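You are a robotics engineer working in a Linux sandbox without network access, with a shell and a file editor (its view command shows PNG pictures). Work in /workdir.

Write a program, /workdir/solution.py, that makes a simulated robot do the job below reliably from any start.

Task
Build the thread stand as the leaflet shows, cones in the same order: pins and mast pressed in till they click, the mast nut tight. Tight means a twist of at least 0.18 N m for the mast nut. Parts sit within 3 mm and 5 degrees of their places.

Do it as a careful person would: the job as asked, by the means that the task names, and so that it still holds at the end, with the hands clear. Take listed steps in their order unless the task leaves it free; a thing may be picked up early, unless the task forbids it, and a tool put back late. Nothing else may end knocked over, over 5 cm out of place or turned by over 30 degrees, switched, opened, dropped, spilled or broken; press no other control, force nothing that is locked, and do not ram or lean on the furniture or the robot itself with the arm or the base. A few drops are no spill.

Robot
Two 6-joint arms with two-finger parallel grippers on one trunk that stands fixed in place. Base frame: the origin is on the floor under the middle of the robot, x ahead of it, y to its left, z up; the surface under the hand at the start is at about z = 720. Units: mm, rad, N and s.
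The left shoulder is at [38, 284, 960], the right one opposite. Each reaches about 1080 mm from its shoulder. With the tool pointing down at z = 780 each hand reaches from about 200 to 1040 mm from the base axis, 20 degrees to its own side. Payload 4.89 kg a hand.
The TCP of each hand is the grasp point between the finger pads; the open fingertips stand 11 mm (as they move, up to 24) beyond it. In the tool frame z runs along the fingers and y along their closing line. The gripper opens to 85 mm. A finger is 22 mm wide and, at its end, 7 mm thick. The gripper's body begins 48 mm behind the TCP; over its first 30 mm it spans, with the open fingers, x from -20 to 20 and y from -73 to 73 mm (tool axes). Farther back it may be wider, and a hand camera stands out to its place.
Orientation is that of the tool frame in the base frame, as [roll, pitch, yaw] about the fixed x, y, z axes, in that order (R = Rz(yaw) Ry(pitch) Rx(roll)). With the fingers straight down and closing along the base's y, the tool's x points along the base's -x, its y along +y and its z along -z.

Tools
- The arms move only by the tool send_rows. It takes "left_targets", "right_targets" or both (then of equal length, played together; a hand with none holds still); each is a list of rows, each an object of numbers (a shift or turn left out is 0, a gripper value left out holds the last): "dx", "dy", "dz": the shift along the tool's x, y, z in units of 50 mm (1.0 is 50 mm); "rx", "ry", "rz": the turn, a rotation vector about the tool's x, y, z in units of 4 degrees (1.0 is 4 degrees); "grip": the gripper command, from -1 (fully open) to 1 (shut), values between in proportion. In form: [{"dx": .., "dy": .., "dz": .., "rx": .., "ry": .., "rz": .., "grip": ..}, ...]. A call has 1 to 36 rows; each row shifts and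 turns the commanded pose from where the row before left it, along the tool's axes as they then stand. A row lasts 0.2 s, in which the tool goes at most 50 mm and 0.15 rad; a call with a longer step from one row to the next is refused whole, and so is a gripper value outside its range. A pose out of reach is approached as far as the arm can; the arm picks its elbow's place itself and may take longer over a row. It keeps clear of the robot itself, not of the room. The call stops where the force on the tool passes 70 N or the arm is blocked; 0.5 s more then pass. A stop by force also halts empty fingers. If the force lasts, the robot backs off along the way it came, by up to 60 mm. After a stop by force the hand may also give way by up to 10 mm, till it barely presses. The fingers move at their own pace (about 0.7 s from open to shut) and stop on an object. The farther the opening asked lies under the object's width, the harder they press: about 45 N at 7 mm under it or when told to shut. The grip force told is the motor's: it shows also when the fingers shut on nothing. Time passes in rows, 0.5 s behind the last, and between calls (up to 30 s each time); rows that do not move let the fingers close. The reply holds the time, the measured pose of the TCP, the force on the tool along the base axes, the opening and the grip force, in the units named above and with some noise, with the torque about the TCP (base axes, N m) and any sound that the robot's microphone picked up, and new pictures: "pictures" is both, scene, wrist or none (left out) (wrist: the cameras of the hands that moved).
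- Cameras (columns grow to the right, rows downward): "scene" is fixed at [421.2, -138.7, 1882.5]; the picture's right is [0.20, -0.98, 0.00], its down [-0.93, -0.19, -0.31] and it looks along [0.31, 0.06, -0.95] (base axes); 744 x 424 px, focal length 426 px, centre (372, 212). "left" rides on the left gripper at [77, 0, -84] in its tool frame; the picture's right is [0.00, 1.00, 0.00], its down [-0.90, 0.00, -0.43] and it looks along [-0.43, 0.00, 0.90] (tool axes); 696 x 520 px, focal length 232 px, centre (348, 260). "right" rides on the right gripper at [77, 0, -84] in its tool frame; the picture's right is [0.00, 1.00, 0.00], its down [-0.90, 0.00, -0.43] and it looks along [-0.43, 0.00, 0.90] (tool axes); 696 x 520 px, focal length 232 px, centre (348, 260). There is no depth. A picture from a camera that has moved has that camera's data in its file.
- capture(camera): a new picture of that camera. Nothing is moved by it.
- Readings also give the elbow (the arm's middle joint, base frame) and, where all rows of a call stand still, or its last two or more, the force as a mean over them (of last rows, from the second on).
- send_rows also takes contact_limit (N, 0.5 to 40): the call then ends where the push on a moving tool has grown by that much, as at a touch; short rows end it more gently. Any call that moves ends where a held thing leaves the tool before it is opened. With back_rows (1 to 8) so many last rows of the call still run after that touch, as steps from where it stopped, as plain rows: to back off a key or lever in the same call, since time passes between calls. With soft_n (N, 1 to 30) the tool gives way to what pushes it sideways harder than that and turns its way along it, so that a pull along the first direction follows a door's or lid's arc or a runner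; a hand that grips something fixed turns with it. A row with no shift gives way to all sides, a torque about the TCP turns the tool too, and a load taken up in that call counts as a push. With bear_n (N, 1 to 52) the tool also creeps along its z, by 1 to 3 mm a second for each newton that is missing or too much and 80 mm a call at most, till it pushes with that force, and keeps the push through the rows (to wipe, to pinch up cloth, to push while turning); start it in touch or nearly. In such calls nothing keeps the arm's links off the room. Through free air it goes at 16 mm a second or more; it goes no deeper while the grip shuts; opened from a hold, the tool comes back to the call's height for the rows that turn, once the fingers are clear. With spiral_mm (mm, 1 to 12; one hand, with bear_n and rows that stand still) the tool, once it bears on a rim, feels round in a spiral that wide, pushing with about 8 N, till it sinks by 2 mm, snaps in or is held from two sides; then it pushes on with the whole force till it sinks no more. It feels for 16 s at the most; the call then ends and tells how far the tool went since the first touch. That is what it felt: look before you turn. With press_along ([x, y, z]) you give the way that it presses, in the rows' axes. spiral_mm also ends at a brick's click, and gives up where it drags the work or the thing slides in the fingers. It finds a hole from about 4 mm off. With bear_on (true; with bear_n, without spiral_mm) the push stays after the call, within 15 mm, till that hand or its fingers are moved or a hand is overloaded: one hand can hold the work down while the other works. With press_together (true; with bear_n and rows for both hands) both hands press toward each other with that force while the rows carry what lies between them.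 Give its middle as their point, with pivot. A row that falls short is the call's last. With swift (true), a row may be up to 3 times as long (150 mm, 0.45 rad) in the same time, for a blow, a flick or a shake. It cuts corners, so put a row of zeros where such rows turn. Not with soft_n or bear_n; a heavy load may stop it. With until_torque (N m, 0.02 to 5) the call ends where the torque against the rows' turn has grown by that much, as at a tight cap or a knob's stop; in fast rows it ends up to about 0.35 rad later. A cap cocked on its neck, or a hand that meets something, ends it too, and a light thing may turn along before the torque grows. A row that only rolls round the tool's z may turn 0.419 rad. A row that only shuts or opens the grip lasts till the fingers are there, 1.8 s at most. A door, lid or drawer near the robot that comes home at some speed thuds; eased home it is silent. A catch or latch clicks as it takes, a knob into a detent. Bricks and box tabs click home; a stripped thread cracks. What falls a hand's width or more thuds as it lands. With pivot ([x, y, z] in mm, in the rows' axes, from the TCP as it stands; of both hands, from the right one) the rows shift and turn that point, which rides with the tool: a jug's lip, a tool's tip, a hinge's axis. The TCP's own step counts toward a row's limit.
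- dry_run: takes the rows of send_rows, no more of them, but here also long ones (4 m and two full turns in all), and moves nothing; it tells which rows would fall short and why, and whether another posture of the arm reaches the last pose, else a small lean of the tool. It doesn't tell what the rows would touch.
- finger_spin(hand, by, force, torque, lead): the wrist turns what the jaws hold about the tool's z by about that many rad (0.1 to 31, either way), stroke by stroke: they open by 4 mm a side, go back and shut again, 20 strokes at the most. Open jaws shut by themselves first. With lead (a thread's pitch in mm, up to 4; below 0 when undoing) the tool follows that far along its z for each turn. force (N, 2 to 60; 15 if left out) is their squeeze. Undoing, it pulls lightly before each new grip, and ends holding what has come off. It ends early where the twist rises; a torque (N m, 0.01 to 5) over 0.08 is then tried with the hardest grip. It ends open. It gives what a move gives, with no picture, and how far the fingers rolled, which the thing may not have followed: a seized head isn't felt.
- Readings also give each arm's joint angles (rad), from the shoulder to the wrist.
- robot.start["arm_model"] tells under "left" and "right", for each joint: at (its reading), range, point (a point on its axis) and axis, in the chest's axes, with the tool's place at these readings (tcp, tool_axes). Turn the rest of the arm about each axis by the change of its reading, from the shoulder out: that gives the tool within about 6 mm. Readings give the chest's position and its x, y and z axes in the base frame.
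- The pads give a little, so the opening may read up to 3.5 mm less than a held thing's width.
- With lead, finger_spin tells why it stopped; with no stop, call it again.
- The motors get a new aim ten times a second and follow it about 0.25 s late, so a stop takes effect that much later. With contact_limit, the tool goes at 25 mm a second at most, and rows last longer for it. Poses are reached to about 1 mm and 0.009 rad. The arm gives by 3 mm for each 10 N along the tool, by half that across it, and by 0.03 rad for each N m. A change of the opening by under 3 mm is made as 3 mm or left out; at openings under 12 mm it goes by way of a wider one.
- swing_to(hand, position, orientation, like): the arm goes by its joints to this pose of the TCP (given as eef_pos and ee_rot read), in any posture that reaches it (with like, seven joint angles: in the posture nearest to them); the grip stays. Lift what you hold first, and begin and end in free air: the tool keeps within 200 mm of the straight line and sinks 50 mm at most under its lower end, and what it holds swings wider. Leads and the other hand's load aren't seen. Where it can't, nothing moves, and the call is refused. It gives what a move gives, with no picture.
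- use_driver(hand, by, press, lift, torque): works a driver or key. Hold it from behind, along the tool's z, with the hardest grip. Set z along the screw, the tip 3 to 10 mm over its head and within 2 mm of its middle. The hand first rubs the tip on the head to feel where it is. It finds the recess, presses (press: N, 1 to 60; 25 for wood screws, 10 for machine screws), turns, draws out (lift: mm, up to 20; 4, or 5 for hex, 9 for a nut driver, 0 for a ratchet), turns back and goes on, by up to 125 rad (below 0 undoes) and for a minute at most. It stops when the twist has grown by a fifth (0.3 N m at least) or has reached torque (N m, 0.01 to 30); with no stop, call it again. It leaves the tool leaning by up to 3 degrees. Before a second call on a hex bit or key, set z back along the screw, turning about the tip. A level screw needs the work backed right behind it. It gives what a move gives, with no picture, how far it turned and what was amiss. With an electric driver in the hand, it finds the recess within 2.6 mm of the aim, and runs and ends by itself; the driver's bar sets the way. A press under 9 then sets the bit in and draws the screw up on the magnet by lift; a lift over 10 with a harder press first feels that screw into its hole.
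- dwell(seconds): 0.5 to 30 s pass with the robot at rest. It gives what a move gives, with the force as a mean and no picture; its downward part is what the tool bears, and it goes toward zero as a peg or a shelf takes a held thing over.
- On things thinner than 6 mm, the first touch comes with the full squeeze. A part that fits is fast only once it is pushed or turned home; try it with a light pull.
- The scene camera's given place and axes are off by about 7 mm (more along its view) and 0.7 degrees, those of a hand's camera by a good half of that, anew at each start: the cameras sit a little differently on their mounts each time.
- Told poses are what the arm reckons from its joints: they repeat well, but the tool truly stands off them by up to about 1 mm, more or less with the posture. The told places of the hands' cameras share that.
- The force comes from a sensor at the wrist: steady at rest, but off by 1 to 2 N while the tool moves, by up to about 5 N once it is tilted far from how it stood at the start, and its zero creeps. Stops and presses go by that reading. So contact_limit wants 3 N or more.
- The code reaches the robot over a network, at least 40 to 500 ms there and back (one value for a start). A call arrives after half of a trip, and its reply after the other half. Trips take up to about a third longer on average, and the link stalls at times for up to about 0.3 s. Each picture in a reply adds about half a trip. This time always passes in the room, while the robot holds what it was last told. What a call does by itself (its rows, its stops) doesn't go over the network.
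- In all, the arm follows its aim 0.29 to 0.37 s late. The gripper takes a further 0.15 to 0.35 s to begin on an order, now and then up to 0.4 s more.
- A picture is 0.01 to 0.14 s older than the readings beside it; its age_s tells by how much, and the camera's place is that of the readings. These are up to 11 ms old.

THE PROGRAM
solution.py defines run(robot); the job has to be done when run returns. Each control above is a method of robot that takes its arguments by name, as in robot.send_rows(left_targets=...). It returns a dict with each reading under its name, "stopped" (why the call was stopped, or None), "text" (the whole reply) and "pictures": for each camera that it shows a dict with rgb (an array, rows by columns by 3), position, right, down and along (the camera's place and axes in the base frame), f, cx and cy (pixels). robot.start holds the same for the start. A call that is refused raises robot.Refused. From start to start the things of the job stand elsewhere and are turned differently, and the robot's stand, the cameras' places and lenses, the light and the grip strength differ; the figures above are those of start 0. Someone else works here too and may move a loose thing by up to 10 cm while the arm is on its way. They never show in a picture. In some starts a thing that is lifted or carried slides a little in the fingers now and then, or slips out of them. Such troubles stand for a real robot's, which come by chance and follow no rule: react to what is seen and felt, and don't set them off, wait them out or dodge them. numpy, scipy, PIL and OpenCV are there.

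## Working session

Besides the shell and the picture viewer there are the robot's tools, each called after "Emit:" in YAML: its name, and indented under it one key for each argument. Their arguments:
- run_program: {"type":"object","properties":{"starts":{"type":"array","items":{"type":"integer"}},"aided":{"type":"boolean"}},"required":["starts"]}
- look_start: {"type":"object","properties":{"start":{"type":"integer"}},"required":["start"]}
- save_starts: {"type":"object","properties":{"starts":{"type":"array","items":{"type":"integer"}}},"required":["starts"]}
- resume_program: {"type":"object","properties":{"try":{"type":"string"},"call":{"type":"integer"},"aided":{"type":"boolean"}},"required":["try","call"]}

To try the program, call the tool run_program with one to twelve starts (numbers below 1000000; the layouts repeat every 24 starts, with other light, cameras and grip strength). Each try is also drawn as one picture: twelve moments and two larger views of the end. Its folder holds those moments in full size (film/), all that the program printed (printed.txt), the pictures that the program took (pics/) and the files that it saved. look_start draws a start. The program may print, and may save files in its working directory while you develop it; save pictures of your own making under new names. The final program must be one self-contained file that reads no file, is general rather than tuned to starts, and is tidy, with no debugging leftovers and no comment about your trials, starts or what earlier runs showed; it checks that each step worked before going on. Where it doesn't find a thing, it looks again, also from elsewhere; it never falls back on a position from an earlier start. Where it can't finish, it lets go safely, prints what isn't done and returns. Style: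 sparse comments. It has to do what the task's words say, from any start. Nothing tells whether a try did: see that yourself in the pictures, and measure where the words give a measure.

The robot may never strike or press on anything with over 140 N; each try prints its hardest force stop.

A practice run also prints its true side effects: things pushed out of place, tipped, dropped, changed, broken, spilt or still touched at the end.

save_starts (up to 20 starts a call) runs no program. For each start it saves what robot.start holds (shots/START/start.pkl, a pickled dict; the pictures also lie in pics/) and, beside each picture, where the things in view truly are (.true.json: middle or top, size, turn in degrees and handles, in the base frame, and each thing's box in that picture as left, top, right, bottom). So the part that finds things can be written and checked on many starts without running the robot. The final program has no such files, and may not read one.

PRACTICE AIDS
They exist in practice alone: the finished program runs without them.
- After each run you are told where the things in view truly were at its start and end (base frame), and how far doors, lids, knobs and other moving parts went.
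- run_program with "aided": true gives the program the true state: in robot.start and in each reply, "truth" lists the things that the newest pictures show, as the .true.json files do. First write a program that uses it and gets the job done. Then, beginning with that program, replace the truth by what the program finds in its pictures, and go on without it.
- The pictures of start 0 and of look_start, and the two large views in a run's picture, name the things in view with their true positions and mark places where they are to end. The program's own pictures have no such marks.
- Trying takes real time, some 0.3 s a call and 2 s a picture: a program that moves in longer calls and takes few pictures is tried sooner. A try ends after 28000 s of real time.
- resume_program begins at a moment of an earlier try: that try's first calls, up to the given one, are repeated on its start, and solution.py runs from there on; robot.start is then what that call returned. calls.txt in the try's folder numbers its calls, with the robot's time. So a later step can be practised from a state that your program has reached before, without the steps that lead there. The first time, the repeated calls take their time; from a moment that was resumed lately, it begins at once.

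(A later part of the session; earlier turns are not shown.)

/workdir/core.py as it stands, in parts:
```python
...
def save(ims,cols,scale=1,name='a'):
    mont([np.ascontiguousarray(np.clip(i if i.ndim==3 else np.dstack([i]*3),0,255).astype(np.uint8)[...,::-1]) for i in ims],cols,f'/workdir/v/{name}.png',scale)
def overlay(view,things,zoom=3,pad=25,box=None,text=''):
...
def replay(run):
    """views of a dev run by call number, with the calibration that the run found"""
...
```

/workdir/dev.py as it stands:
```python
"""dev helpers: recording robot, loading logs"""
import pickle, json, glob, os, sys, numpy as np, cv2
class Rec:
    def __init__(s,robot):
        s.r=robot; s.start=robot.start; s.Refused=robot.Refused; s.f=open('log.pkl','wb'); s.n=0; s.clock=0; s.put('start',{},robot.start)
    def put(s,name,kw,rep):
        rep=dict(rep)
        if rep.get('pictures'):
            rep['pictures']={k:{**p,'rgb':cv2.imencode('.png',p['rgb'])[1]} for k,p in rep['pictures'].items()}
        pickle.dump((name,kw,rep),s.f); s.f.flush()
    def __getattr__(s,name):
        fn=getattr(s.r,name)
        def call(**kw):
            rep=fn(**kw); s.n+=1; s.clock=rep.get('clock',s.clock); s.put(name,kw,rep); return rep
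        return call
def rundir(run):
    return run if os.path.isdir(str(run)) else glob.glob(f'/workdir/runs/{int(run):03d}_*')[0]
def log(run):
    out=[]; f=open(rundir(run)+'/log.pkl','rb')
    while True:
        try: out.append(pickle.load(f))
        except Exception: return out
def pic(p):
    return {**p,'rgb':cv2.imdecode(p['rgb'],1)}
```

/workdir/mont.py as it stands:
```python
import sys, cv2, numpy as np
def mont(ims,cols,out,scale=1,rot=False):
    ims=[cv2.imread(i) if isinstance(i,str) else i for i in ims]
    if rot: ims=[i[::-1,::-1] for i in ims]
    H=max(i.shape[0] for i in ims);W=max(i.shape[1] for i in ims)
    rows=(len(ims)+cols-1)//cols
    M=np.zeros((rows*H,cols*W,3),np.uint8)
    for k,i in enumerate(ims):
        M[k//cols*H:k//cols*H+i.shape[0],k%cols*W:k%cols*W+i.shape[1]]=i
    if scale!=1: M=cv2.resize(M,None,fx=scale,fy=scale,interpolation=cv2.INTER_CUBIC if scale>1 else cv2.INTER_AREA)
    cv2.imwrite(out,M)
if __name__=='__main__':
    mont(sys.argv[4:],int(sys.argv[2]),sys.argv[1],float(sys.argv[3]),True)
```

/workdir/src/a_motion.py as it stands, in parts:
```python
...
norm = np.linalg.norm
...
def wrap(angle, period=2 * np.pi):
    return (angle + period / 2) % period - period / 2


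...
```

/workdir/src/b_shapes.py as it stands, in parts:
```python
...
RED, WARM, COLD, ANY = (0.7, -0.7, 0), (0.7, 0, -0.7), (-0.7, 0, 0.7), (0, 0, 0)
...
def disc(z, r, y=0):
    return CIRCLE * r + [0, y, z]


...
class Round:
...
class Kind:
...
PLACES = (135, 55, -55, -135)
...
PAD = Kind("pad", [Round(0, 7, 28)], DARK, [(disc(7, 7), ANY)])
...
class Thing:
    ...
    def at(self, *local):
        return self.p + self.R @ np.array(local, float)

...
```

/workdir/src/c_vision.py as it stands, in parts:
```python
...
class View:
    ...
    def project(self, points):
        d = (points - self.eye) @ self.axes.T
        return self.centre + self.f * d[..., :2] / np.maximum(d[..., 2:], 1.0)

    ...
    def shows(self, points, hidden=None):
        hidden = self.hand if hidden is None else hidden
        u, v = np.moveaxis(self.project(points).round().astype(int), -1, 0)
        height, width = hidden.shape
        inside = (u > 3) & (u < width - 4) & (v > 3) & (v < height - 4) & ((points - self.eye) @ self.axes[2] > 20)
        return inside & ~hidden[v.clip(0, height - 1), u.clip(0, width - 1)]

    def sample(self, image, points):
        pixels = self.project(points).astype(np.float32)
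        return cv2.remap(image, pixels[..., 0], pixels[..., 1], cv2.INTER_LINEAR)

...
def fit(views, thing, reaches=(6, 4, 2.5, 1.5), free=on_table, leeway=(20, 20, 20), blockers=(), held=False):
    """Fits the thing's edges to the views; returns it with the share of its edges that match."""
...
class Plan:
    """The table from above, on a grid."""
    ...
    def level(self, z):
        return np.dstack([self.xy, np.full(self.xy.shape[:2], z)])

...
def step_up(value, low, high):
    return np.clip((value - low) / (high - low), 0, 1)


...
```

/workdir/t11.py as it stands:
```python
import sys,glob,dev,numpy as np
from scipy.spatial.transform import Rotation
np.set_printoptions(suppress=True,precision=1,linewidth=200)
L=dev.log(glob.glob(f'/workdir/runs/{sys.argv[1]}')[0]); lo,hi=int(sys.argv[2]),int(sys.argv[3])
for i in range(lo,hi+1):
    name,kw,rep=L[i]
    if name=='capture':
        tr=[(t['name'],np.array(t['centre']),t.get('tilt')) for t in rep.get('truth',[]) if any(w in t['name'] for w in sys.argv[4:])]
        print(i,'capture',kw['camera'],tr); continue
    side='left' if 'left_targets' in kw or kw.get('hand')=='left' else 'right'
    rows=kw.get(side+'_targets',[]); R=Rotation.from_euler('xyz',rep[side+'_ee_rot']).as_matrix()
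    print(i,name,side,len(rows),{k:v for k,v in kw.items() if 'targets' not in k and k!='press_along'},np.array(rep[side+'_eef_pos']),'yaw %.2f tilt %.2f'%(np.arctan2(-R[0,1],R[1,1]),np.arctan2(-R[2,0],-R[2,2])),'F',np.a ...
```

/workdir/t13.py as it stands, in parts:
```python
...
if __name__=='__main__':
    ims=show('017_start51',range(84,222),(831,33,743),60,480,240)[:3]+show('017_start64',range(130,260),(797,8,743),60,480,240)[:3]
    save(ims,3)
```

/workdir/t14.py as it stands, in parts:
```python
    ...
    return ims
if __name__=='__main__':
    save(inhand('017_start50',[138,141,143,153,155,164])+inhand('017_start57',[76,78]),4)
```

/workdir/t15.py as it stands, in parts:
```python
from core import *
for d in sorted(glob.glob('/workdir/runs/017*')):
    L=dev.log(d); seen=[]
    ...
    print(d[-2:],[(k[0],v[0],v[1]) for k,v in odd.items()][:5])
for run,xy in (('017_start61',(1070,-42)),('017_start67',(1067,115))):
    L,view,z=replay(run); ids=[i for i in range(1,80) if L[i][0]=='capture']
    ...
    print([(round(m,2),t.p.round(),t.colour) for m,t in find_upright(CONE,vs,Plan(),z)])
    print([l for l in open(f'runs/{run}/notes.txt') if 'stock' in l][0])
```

```bash
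cd /workdir && cat > t16.py <<'EOF'
from core import *
import re
PINTOP=Kind('pin',[Round(70,86,5),Round(86,90,5,3.5)],ANY,[(disc(90,3.5),ANY)])
ims=[]
for d in sorted(glob.glob('/workdir/runs/017*'))[2:11:2]+['/workdir/runs/017_start66']:
    L,view,z=replay(d); notes=[l.split() for l in open(d+'/notes.txt')]
    for k,n in enumerate(notes):
        if len(n)>3 and n[2]=='load' and n[3] in('holder',):
            i=int(n[0]); v=view(i); p,R=v.tool
            pins=[np.array(t['centre']) for t in L[i][2]['truth'] if 'pin' in t['name'] or 'pad' in t['name']]
            c=min(pins,key=lambda c:norm((c-p)[:2]))
            y=min(PLACES,key=lambda y:abs(wrap(c[1]-y-20,50)))
            pin=Thing(PINTOP,np.r_[c[:2],z+6]); f,m=fit([v],pin,(5,3,2,1.5),leeway=(3,3,1))
            f2,m2=fit([v],Thing(PAD,np.r_[c[:2],z+18]),(5,3,2,1.5))
            print(d[-2:],i,v.arm.side,f.p-pin.p,round(m,2),'pad',f2.p[:2]-c[:2],round(m2,2),' '.join(notes[k+1][2:7]))
            if len(ims)<20: ims.append(overlay(v,[f],300,box=(*v.project(f.at(0,0,90)),45),text=f'{d[-2:]} {i} {m:.2f}'))
save(ims,5)
EOF
python t16.py; grep -h spiral runs/017*/notes.txt | wc -l; grep -h -B2 spiral runs/017*/notes.txt | grep load | awk '{print $4}' | sort | uniq -c; grep -h "under" runs/017*/notes.txt
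```

```text
51 272 right [-3.04 -2.13  0.  ] 0.47 pad [ 0.57 -0.56] 0.8 lower [-0.5 0.9 -0.1] [-0.1
51 294 left [-0.73  3.76  0.  ] 0.29 pad [ 2.2  -0.37] 0.72 lower [0.4 0.4 9.1] [0.2
51 307 left [-0.1   2.96  0.  ] 0.32 pad [1.98 0.1 ] 0.75 lower [-0. 0.4 8.8] [0.2
51 317 left [-0.22  0.63  0.  ] 0.29 pad [ 1.81 -0.8 ] 0.76 lower [-0.1 0. 70.5] [-0.2
51 328 left [-0.87  0.21  0.  ] 0.32 pad [ 1.73 -0.47] 0.76 lower [ 0.6 -0.5 70.4]
51 341 left [-0.44  1.38  0.  ] 0.28 pad [ 2.41 -0.36] 0.78 lower [ 0.5 0.3 70.1]
51 351 left [-2.01  1.4   0.  ] 0.29 pad [ 2.29 -0.27] 0.78 lower [ 0. -0.4 70.2]
53 236 right [-3.72 -1.08  0.  ] 0.19 pad [0.67 1.45] 0.79 lower [ 0.4 0.1 -0.4]
53 256 left [-3.15  0.5   0.  ] 0.53 pad [1.15 1.66] 0.86 lower [-0.4 -0. -0. ]
53 280 left [ 0.05 -2.37  0.  ] 0.54 pad [0.59 0.87] 0.93 lower [-0.5 -0.4 -0.1] [-1.2
53 300 left [1.02 1.27 0.  ] 0.69 pad [ 1.26 -0.24] 0.91 lower [-0.2 -0.4 0.1] [-1.
61 350 left [ 1.26 -0.17  0.  ] 0.21 pad [2.37 0.54] 0.8 lower [ 0.1 -0.1 -0.1]
61 373 left [ 0.32 -1.    0.  ] 0.21 pad [ 1.11 -0.4 ] 0.82 lower [-0.2 -0.8 0.5] [-0.3
61 397 right [-4.48  1.17  0.  ] 0.37 pad [0.49 0.31] 0.96 lower [-0.6 -1.2 -0.6] [-1.4
61 421 left [-2.63  0.36  0.  ] 0.16 pad [ 1.92 -0.14] 0.89 lower [0.3 0.2 0.2] [
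66 335 right [2.18 0.18 0.  ] 0.62 pad [ 0.72 -0.3 ] 0.82 lower [-0. -0.1 -0.1] [
66 355 left [-0.67  1.01  0.  ] 0.91 pad [ 1.66 -3.5 ] 0.89 lower [-0.2 0.6 -1.8] [0.1
66 374 left [0.11 2.81 0.  ] 0.32 pad [ 0.6 -1.4] 0.93 lower [-0.3 0. -0.3] [0.2
66 394 left [-1.29  2.94  0.  ] 0.48 pad [ 1.65 -3.38] 0.96 lower [ 0.6 -0.1 70.5]
66 403 left [1.   4.65 0.  ] 0.47 pad [ 0.72 -1.41] 0.89 lower [ 0.6 0. 70.3]
68 331 left [-0.39  2.66  0.  ] 0.25 pad [-0.8   0.07] 0.86 lower [-0.1 -0. -0.2] [1.2
68 354 left [4.76 1.14 0.  ] 0.21 pad [-0.86 -0.37] 0.87 lower [ 0.2 -0.1 -1.3]
68 373 left [0.68 1.79 0.  ] 0.26 pad [-0.88 -0.18] 0.76 lower [ 0.4 -0. 70.5]
68 384 left [0.66 1.12 0.  ] 0.31 pad [-1.12 -0.51] 0.84 lower [ 0.2 -0.2 70.6]
68 404 left [ 0.88 -1.52  0.  ] 0.17 pad [-0.85  0.16] 0.91 lower [ 0.1 -0.3 -0.6]
66 335 right [2.18 0.18 0.  ] 0.62 pad [ 0.72 -0.3 ] 0.82 lower [-0. -0.1 -0.1] [
66 355 left [-0.67  1.01  0.  ] 0.91 pad [ 1.66 -3.5 ] 0.89 lower [-0.2 0.6 -1.8] [0.1
66 374 left [0.11 2.81 0.  ] 0.32 pad [ 0.6 -1.4] 0.93 lower [-0.3 0. -0.3] [0.2
66 394 left [-1.29  2.94  0.  ] 0.48 pad [ 1.65 -3.38] 0.96 lower [ 0.6 -0.1 70.5]
66 403 left [1.   4.65 0.  ] 0.47 pad [ 0.72 -1.41] 0.89 lower [ 0.6 0. 70.3]
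34
     17 holder
      2 mast
     14 pin
470 t849 under mast [-1.4 -2.4  0. ] 0.58
436 t747 under mast [ 0.5 -0.5  0. ] 1.00
459 t789 under guide [ 0.2 -0.5  0. ] 0.97
525 t828 under mast [ 0.3 -0.5  0. ] 0.99
548 t857 under guide [0.3 0.3 0. ] 0.99
584 t897 under mast [-1.   0.7  0. ] 0.95
607 t924 under guide [-1.5  1.   0. ] 0.73
544 t959 under mast [-0.2  0.9  0. ] 0.93
564 t989 under guide [0.2 1.  0. ] 0.85
```

View /workdir/v/a.png

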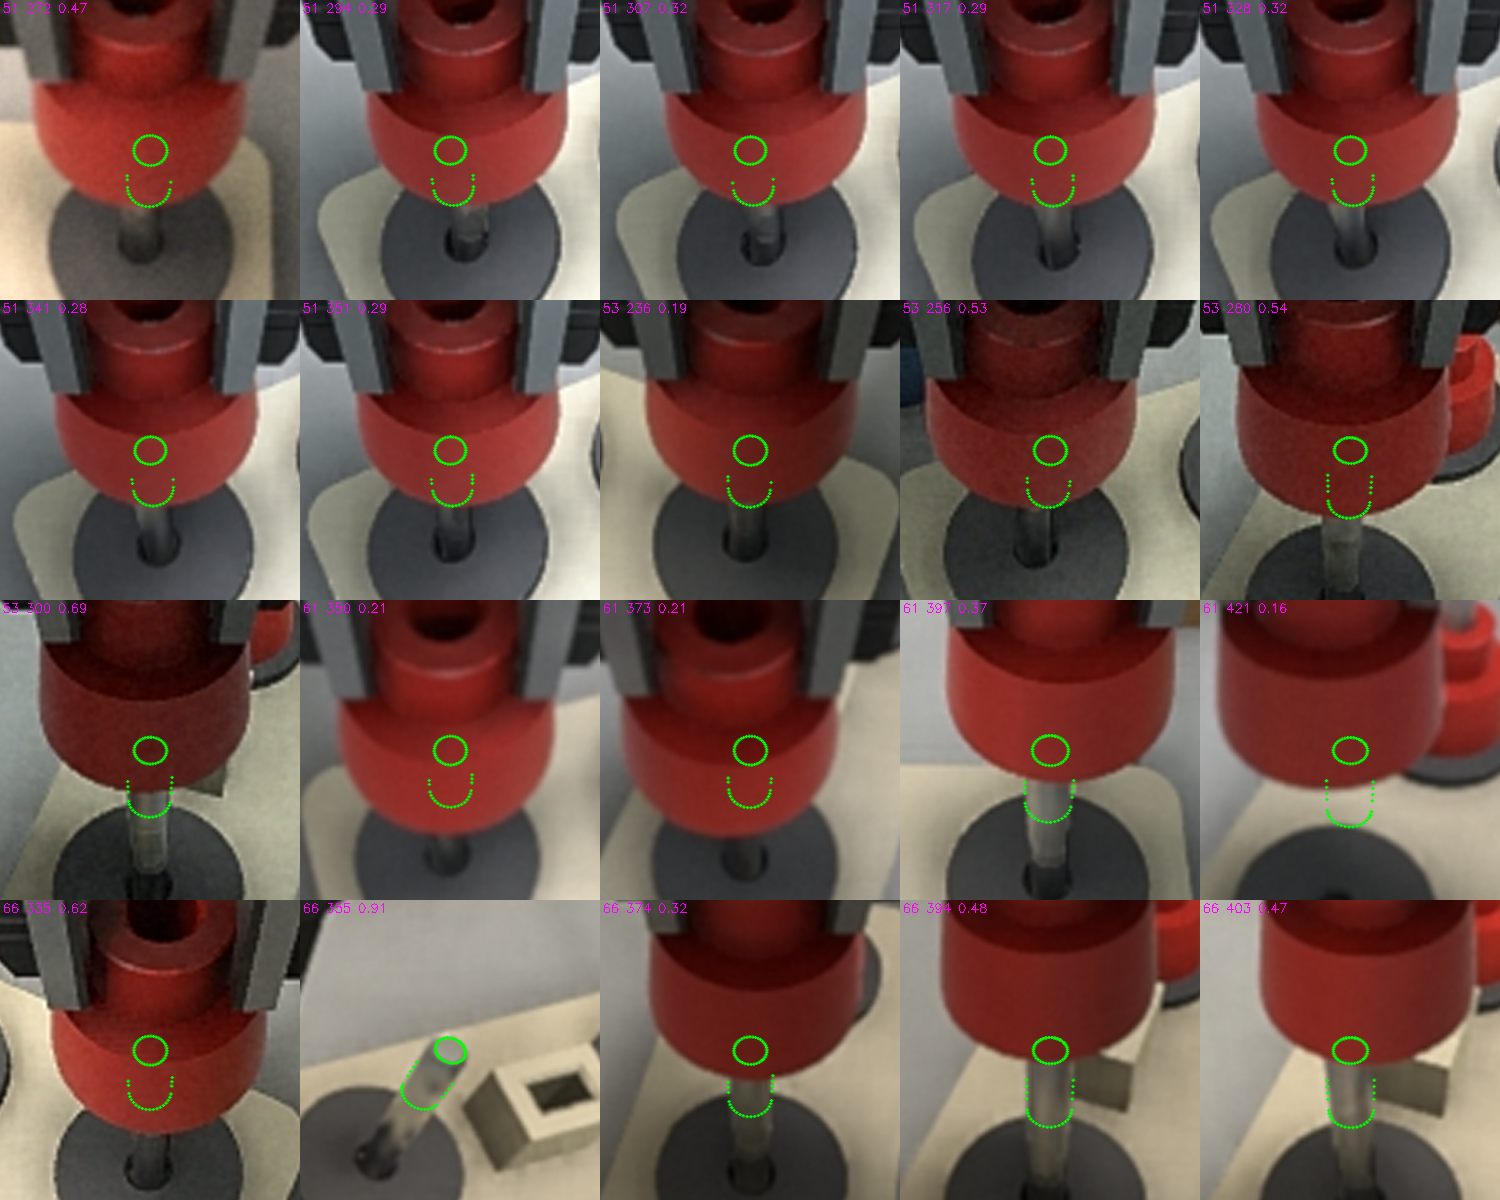

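```bash
cd /workdir && cat > t17.py <<'EOF'
from core import *
def surveys(run,after):
    L,view,z=replay(run)
    ids=[i for i in range(len(L)) if L[i][0]=='capture' and L[i][1]['camera']!='scene']
    ref=[view(i) for i in ids[:4]+ids[10:14]]
    new=[view(i) for i in [i for i in ids if i>after][:8]]
    return ref,new,z
def change(new,ref,plan,z):
    pts=plan.level(z); tot=0; W=1e-9; out=[]
    for v in new:
        r=min((r for r in ref if r.arm.side==v.arm.side),key=lambda r:norm(r.eye-v.eye))
        a=np.log(v.sample(v.rgb,pts)+10); b=np.log(r.sample(r.rgb,pts)+10)
        k=np.ones((3,3),np.uint8)
        d=np.maximum(a-cv2.dilate(b,k),cv2.erode(b,k)-a).clip(0).max(2)
        w=v.shows(pts)*r.shows(pts)*((v.eye[2]-z)/norm(pts-v.eye,axis=-1))**3
        tot=tot+step_up(d,0.05,0.2)*w; W=W+w
    return tot/W
if __name__=='__main__':
    ims=[]
    for run,after,h in (('017_start51',86,26),('017_start57',79,8),('017_start61',109,8),('017_start64',132,26),('017_start68',469,25),('017_start68',65,10)):
        ref,new,z=surveys(run,after); plan=Plan((780,0),(380,600),2.)
        ims.append(change(new,ref,plan,z+h)[::-1,::-1]*255)
    save(ims,2,1.25)
EOF
python t17.py
```

```text
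(no output)
```

View /workdir/v/a.png

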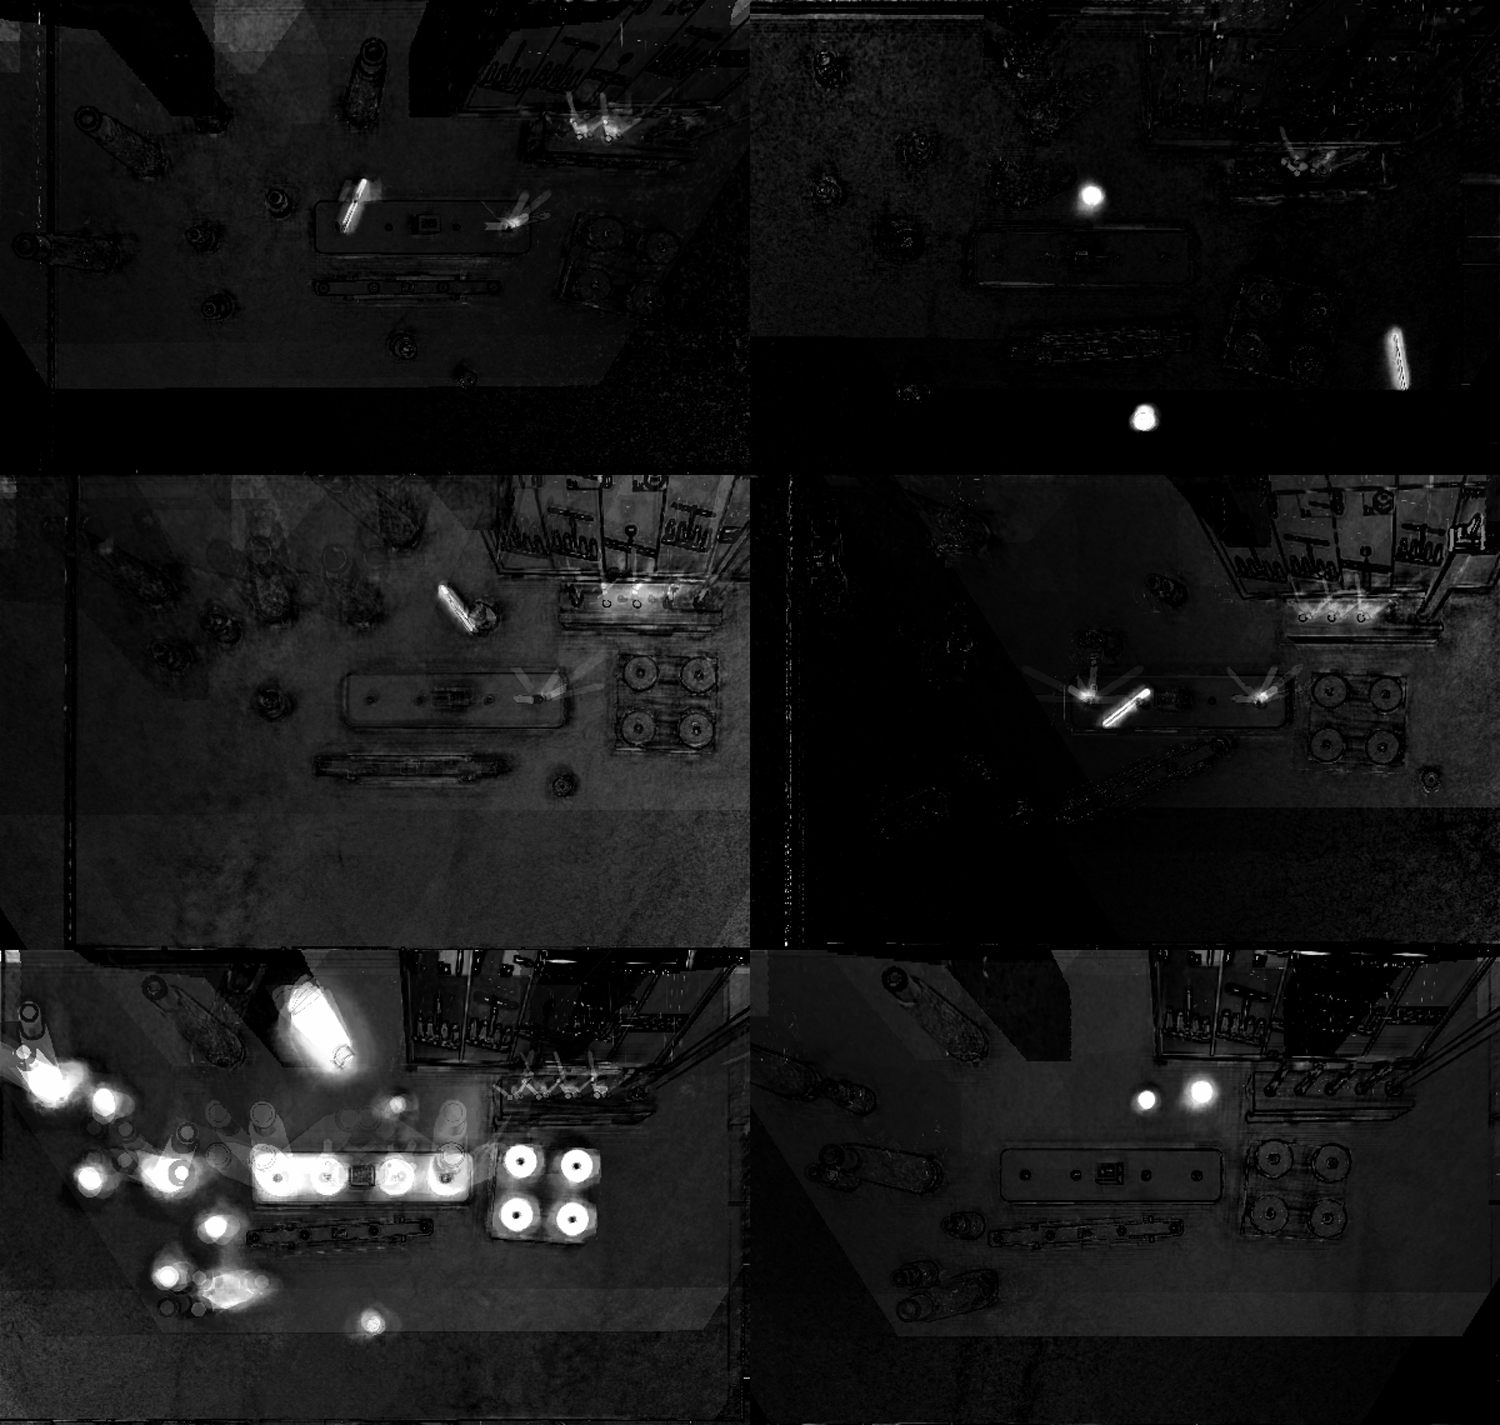

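```bash
cd /workdir && awk '$1>=536 && $1<612' runs/017_start68/notes.txt | cut -c1-170; python t11.py 017_start68 552 568 mast base | cut -c1-250; grep -h -E "^[0-9]+ t[0-9]+ (lower|push|spiral)" runs/017_start{49,52,53,57,61,66,67,71}/notes.txt | awk '{print}' | grep -B1 push | grep lower | cut -c1-60 | awk '{printf "%s | ", $0} END {print ""}' | sed 's/ t[0-9]* lower//g' | cut -c1-2600
```

```text
536 t881 verify yellow cone [-0.4 -0.7  0. ] 0.97
536 t881 SKIP cone
536 t881 ==== mast 3.19 right 0
540 t890 locate rack [-0.9 -0.1  0. ] 0.26 0.97
542 t892 locate rack [-0.2  0.2  0. ] -0.15 0.96
545 t898 grasp mast right [ 910.  -408.7  901.3    0.     0.8] [ 0.2 -1.   1.1] 18.10 39.70 [ 0.9  2.1 -2.4]
549 t905 locate base [0.6 0.8 0. ] -0.05 0.53
551 t906 locate base [ 0.8 -2.2  0. ] 1.02 0.63
551 t906 load mast [1. 0. 0.] 0.98 [-1.1 -0.   3.1] 1.31 0.95 18.10
554 t911 lower [0.7 0.  0.9] [ 1.   1.8 -1.9] 0
555 t914 push [785.4  18.9 915.6] [ 1.1  2.1 -1.6] False
565 t935 push [796.1  19.3 958.8] [1.5 0.1 1.1] False
567 t938 TROUBLE the mast did not click
594 t974 stock [('base', array([796.,  19.])), ('rack', array([ 920., -319.])), ('leaflet', array([ 987., -262.])), ('pin', array([ 798., -116.])), ('pin', array([797., -
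594 t974 ==== guide 0.24 left 0
598 t990 locate guide [ 0.  -0.1  0. ] -0.08 0.99
600 t991 locate guide [ 0.2 -0.2  0. ] 0.08 0.92
603 t997 grasp guide left [695.6  53.4 756.5  -1.4   0. ] [2.1 0.7 4.6] 22.00 39.50 [2.4 0.5 9.4]
608 t1003 locate base [0. 0. 0.] 0.00 0.00
608 t1003 TROUBLE the base is not where it was
611 t1006 locate base [0. 0. 0.] 0.00 0.00
611 t1006 TROUBLE the base is not where it was
552 send_rows right 1 {} [785.6  17.9 945.6] yaw 0.01 tilt 0.78 F [ 1.   1.9 -3.3] w 18.1 39.4  []
553 send_rows right 1 {} [785.6  19.1 946.1] yaw 0.01 tilt 0.78 F [ 1.1  1.9 -3.5] w 18.1 40.0  []
554 send_rows right 1 {'contact_limit': 5} [786.1  19.1 915.8] yaw 0.01 tilt 0.79 F [ 1.   1.8 -1.9] w 18.1 40.2 ght hand): the force on the tool changed by as much as was a []
555 send_rows right 8 {'contact_limit': 20} [785.4  18.9 915.6] yaw 0.01 tilt 0.80 F [ 1.1  2.1 -1.6] w 18.1 40.5 ght hand): the force on the tool changed by as much as was a []
556 send_rows right 1 {} [785.8  18.9 914.6] yaw 0.02 tilt 0.79 F [ 0.8  2.1 -2.4] w 30.0 0.0  []
557 send_rows right 1 {} [785.7  19.  944.2] yaw 0.01 tilt 0.78 F [ 1.2  2.4 -2.6] w 30.0 0.1  []
558 send_rows right 19 {} [ 481.6 -599.4 1092.5] yaw -0.00 tilt -0.01 F [-0.4  0.9 -0.7] w 30.0 0.1  []
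559 send_rows left 15 {} [ 791.9   16.5 1030.6] yaw -0.29 tilt -0.01 F [0.8 0.4 1.4] w 41.6 0.0  []
560 send_rows left 1 {} [ 795.9   19.3 1019.5] yaw -0.29 tilt -0.01 F [0.5 0.1 1.2] w 41.6 0.0  []
561 send_rows left 1 {} [ 795.9   19.3 1019.4] yaw -0.29 tilt -0.01 F [0.5 0.1 1.2] w 0.0 20.5  []
562 send_rows left 1 {} [ 796.9   18.5 1019.5] yaw -0.29 tilt -0.01 F [0.8 0.5 1.3] w 0.0 20.3  []
563 send_rows left 1 {} [ 796.8   18.6 1019.5] yaw -0.29 tilt -0.01 F [0.8 0.5 1.2] w 0.0 20.9  []
564 send_rows left 1 {'contact_limit': 5} [796.   19.1 995.1] yaw -0.29 tilt -0.01 F [0.4 0.2 1.5] w 0.0 20.6  []
565 send_rows left 18 {'contact_limit': 40} [796.1  19.3 958.8] yaw -0.29 tilt -0.01 F [1.5 0.1 1.1] w 0.0 20.4  []
566 send_rows left 2 {} [ 796.3   19.5 1018.9] yaw -0.29 tilt -0.01 F [0.4 0.1 1.1] w 0.0 20.3  []
567 send_rows left 1 {} [ 796.3   19.5 1019.4] yaw -0.29 tilt -0.01 F [0.3 0.2 1. ] w 30.0 0.1  []
568 send_rows left 10 {} [ 642.   431.2 1061.6] yaw -0.01 tilt 0.00 F [1.3 0.1 1.2] w 30.0 0.2  []
94 [ 0.1 -0.1  5. ] [-0.8 -0.3 -3.5] 0 | 114 [-0.4  0.2  2.9] [ 0.6  1.1 -4.2] 0 | 135 [-0.1 -0.   3.5] [-0.5 -0.2 -3.2] 0 | 405 [ 0.  -0.2  0.8] [ 0.5 -2.7  1.3] 0 | 69 [ 0.  -0.2  4.4] [ 1.2  0.2 -2.3] 0 | 91 [ 0.7 -0.   4.5] [ 1.  -0.6 -1.3] 0 | 135 [0.3 0.1 5. ] [ 0.8  0.8 -2.5] 0 | 408 [ 0.5 -0.5  0.9] [-0.1  1.7  4.4] 0 | 92 [ 0.  -1.   6.2] [ 0.2 -0.6 -3. ] 0 | 180 [0.4 0.3 3.6] [ 0.5 -0.3 -3.9] 0 | 201 [-0.5  0.   5.4] [ 0.2 -0.1 -3.2] 0 | 222 [-0.2  0.3  4.3] [ 1.1  0.8 -2.1] 0 | 508 [ 0.8 -0.5  3.6] [1.8 1.4 1.7] 0 | 172 [ 0.  -1.6  3.8] [-1.1 -3.1 -1.7] 0 | 193 [ 0.2 -0.4  4.9] [ 0.1 -1.1 -4.5] 0 | 558 [ 0.   0.4 11.3] [-1.8 -0.5  0.3] 0 | 87 [0.3 1.5 3.7] [-0.2  1.8 -5.1] 0 | 108 [-0.2  0.3  4.3] [-0.2  0.  -3.7] 0 | 132 [-0.1 -0.1  4. ] [ 0.2  0.6 -2.1] 0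 | 153 [-0.2 -0.   3.5] [-0.2  0.4 -2.3] 0 | 518 [0.3 0.7 1. ] [-1.7  1.7  0.6] 0 | 91 [0.9 1.4 4.2] [ 0.8  1.  -3.2] 0 | 112 [ 0.3 -0.4  4. ] [ 0.2  0.6 -3.6] 0 | 136 [0.  0.3 3.3] [-0.1  0.8 -4.7] 0 | 156 [-0.2 -0.   3.7] [ 0.2  0.9 -4.3] 0 | 408 [-0.2  0.8  0.9] [1.1 1.5 0.7] 0 | 84 [-0.2  1.2  4.4] [ 0.   0.1 -2. ] 0 | 106 [ 1.3 -0.9  4.8] [ 1.  -2.9 -1.5] 0 | 130 [-0.1 -0.   3.8] [ 1.4 -0.5 -1.7] 0 | 151 [ 0.1 -1.2  3.8] [ 0.9 -1.3 -2.8] 0 | 
```

```bash
cd /workdir && wc -l src/*.py && cat build.py && cat src/a_motion.py
```

```text
  161 src/a_motion.py
  155 src/b_shapes.py
  250 src/c_vision.py
  112 src/d_find.py
  150 src/e_plan.py
  494 src/f_job.py
 1322 total
import glob,sys
src=''.join(open(f).read() for f in sorted(glob.glob('/workdir/src/[a-y]_*.py')))
if 'final' in sys.argv:
    src=''.join(l for l in src.splitlines(True) if '#DEV' not in l)
else:
    src+='''

import sys
sys.path.insert(0,'/workdir')
import dev
np.set_printoptions(suppress=True,precision=1,linewidth=250)
def note(*a):
    f=lambda x: f'{x:.2f}' if isinstance(x,float) else str(x)
    open('notes.txt','a').write(f'{REC.n} t{REC.clock:.0f} '+' '.join(map(f,a))+'\\n')
'''
    for a in sys.argv[1:]: src+=open(a).read()
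open('/workdir/solution.py','w').write(src)
"""Builds the thread stand: pins, pads, holders, cones, mast, guide, nut."""
import itertools
from dataclasses import dataclass, field

import cv2
import numpy as np
from scipy.ndimage import gaussian_filter1d, map_coordinates
from scipy.optimize import least_squares
from scipy.spatial.transform import Rotation

UP = np.array([0.0, 0.0, 1.0])
norm = np.linalg.norm


class Trouble(Exception):
    """A step did not work out; the message says what was seen or felt."""


def unit(v):
    return v / np.maximum(norm(v, axis=-1, keepdims=True), 1e-9)


def wrap(angle, period=2 * np.pi):
    return (angle + period / 2) % period - period / 2


def spin(yaw):
    c, s = np.cos(yaw), np.sin(yaw)
    return np.array([[c, -s, 0], [s, c, 0], [0, 0, 1.0]])


def heading(yaw):
    return np.stack([np.cos(yaw), np.sin(yaw), 0 * yaw], -1)


# ---------------------------------------------------------------- arms
# A pose is [x, y, z, yaw, tilt]. The jaws always close along a level line;
# tilt swings the fingers about that line, towards the heading yaw.

SHOULDER, OFFSET, UPPER, FORE, WRIST, HAND = (60, 420, 960), 134, 425, 392, 100, 242
MAX_STRETCH, MAX_ROLL = 814, np.radians(171)


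def tool_axes(q):
    ahead, tilt = heading(q[..., 3]), q[..., 4:5]
    x = -ahead * np.cos(tilt) - UP * np.sin(tilt)
    z = ahead * np.sin(tilt) - UP * np.cos(tilt)
    return np.stack([x, np.cross(z, x), z], -1)


def between(a, b, step=45.0, turn=0.13):
    """The poses after a, up to b."""
    d = b - a
    n = max(1, int(np.ceil(max(norm(d[:3]) / step, norm(d[3:]) / turn))))
    return a + d * np.arange(1, n + 1)[:, None] / n


def moved(q, shift):
    return q + np.r_[shift, 0, 0]


class Arm:
    def __init__(self, robot, side):
        self.robot, self.side = robot, side
        self.sign = 1 if side == "left" else -1
        self.shoulder = np.array(SHOULDER) * [1.0, self.sign, 1]
        self.camera_fix, self.calibrated = np.zeros(6), False
        self.table_colour = np.full(3, 140.0)
        self.held, self.hold = None, None  # the load in the tool's frame; opening and force of the grip on it
        self.read(robot.start)
        self.sync()
        self.idle_force = self.force

    def read(self, reply):
        self.reply = reply
        get = lambda name: np.array(reply[f"{self.side}_{name}"], float)
        self.p, self.R = get("eef_pos"), Rotation.from_euler("xyz", get("ee_rot")).as_matrix()
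        self.force, self.torque = get("ft_force"), get("wrist_torque")
        self.width, self.squeeze = float(get("grip_width")), float(get("gripper_force"))
        pan, *_, roll = -self.sign * get("joint angles")
        yaw = np.arctan2(-self.R[0, 1], self.R[1, 1])
        tilt = np.arctan2(-self.R[2, 0], -self.R[2, 2])
        self.q = np.r_[self.p, pan - roll + wrap(yaw - pan + roll), tilt]
        return reply

    def sync(self):
        self.aim, self.aim_axes = self.q.copy(), self.R

    def links(self, q):
        """Joint places for poses q, with how far the arm is stretched and the wrist rolled."""
        axes = tool_axes(q)
        x, z = axes[..., 0], axes[..., 2]
        wrist = q[..., :3] - HAND * z
        d = wrist - self.shoulder
        radius = np.maximum(norm(d[..., :2], axis=-1), OFFSET)
        pan = np.arctan2(d[..., 1], d[..., 0]) + self.sign * np.arcsin(OFFSET / radius)
        out, left = heading(pan), heading(pan + np.pi / 2)
        link = unit(np.cross(z, left))
        bend = wrist - WRIST * link
        a, b = ((bend - self.shoulder) * out).sum(-1), bend[..., 2] - self.shoulder[2]
        stretch = np.hypot(a, b)
        cosine = (UPPER ** 2 + stretch ** 2 - FORE ** 2) / (2 * UPPER * stretch)
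        rise = np.arctan2(b, a) + np.arccos(np.clip(cosine, -1, 1))
        elbow = self.shoulder + UPPER * (out * np.cos(rise)[..., None] + UP * np.sin(rise)[..., None])
        roll = np.arctan2((np.cross(-link, x) * z).sum(-1), (-link * x).sum(-1))
        roll = pan - q[..., 3] + wrap(roll - pan + q[..., 3])
        ok = (stretch < MAX_STRETCH) & (a > 220) & (abs(roll) < MAX_ROLL)
        ok &= abs((z * left).sum(-1)) < 0.8
        return dict(axes=axes, wrist=wrist, bend=bend, elbow=elbow, link=link,
                    outward=left * self.sign, stretch=stretch, roll=roll, ok=ok)

    def load(self):
        return self.held.carried(self.p, self.R)

    def bearing(self, point):
        d = np.asarray(point)[:2] - self.shoulder[:2]
        return np.arctan2(d[1], d[0])

    def rows(self, poses):
        rows = []
        for q in poses:
            axes = tool_axes(q)
            shift = self.aim_axes.T @ (q[:3] - self.aim[:3]) / 50
            turn = Rotation.from_matrix(self.aim_axes.T @ axes).as_rotvec(degrees=True) / 4
            rows.append(dict(zip(("dx", "dy", "dz", "rx", "ry", "rz"), map(float, np.r_[shift, turn]))))
            self.aim, self.aim_axes = q.copy(), axes
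        return rows

    def send(self, rows, **options):
        reply = self.read(self.robot.send_rows(**{f"{self.side}_targets": rows}, **options))
        if reply["stopped"]:
            self.sync()
        return reply["stopped"]

    def follow(self, *corners, step=45.0, width=None, **options):
        """Goes through the corners; returns why it was stopped, or None."""
        corners = [self.aim, *corners]
        poses = np.concatenate([between(a, b, step) for a, b in zip(corners, corners[1:])])
        for start in range(0, len(poses), 36):
            rows = self.rows(poses[start:start + 36])
            if width is not None:
                rows[0]["grip"] = 1 - width / 42.5
            if self.send(rows, **options):
                return self.reply["stopped"]

    def shift(self, vector, **options):
        return self.follow(moved(self.aim, vector), **options)

    def jaws(self, width):
        self.read(self.robot.send_rows(**{f"{self.side}_targets": [{"grip": 1 - width / 42.5}]}))

    def settle(self, target, point=np.zeros(3), within=0.45):
        """Brings a point that rides with the tool (tool axes) over the target."""
        for _ in range(4):
            miss = (target - self.p - self.R @ point) * [1, 1, 0]
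            if norm(miss) < within:
                break
            self.shift(miss if norm(miss) > 1.5 else 0.7 * miss)

    def picture(self):
        return self.robot.capture(camera=self.side)["pictures"][self.side]
```

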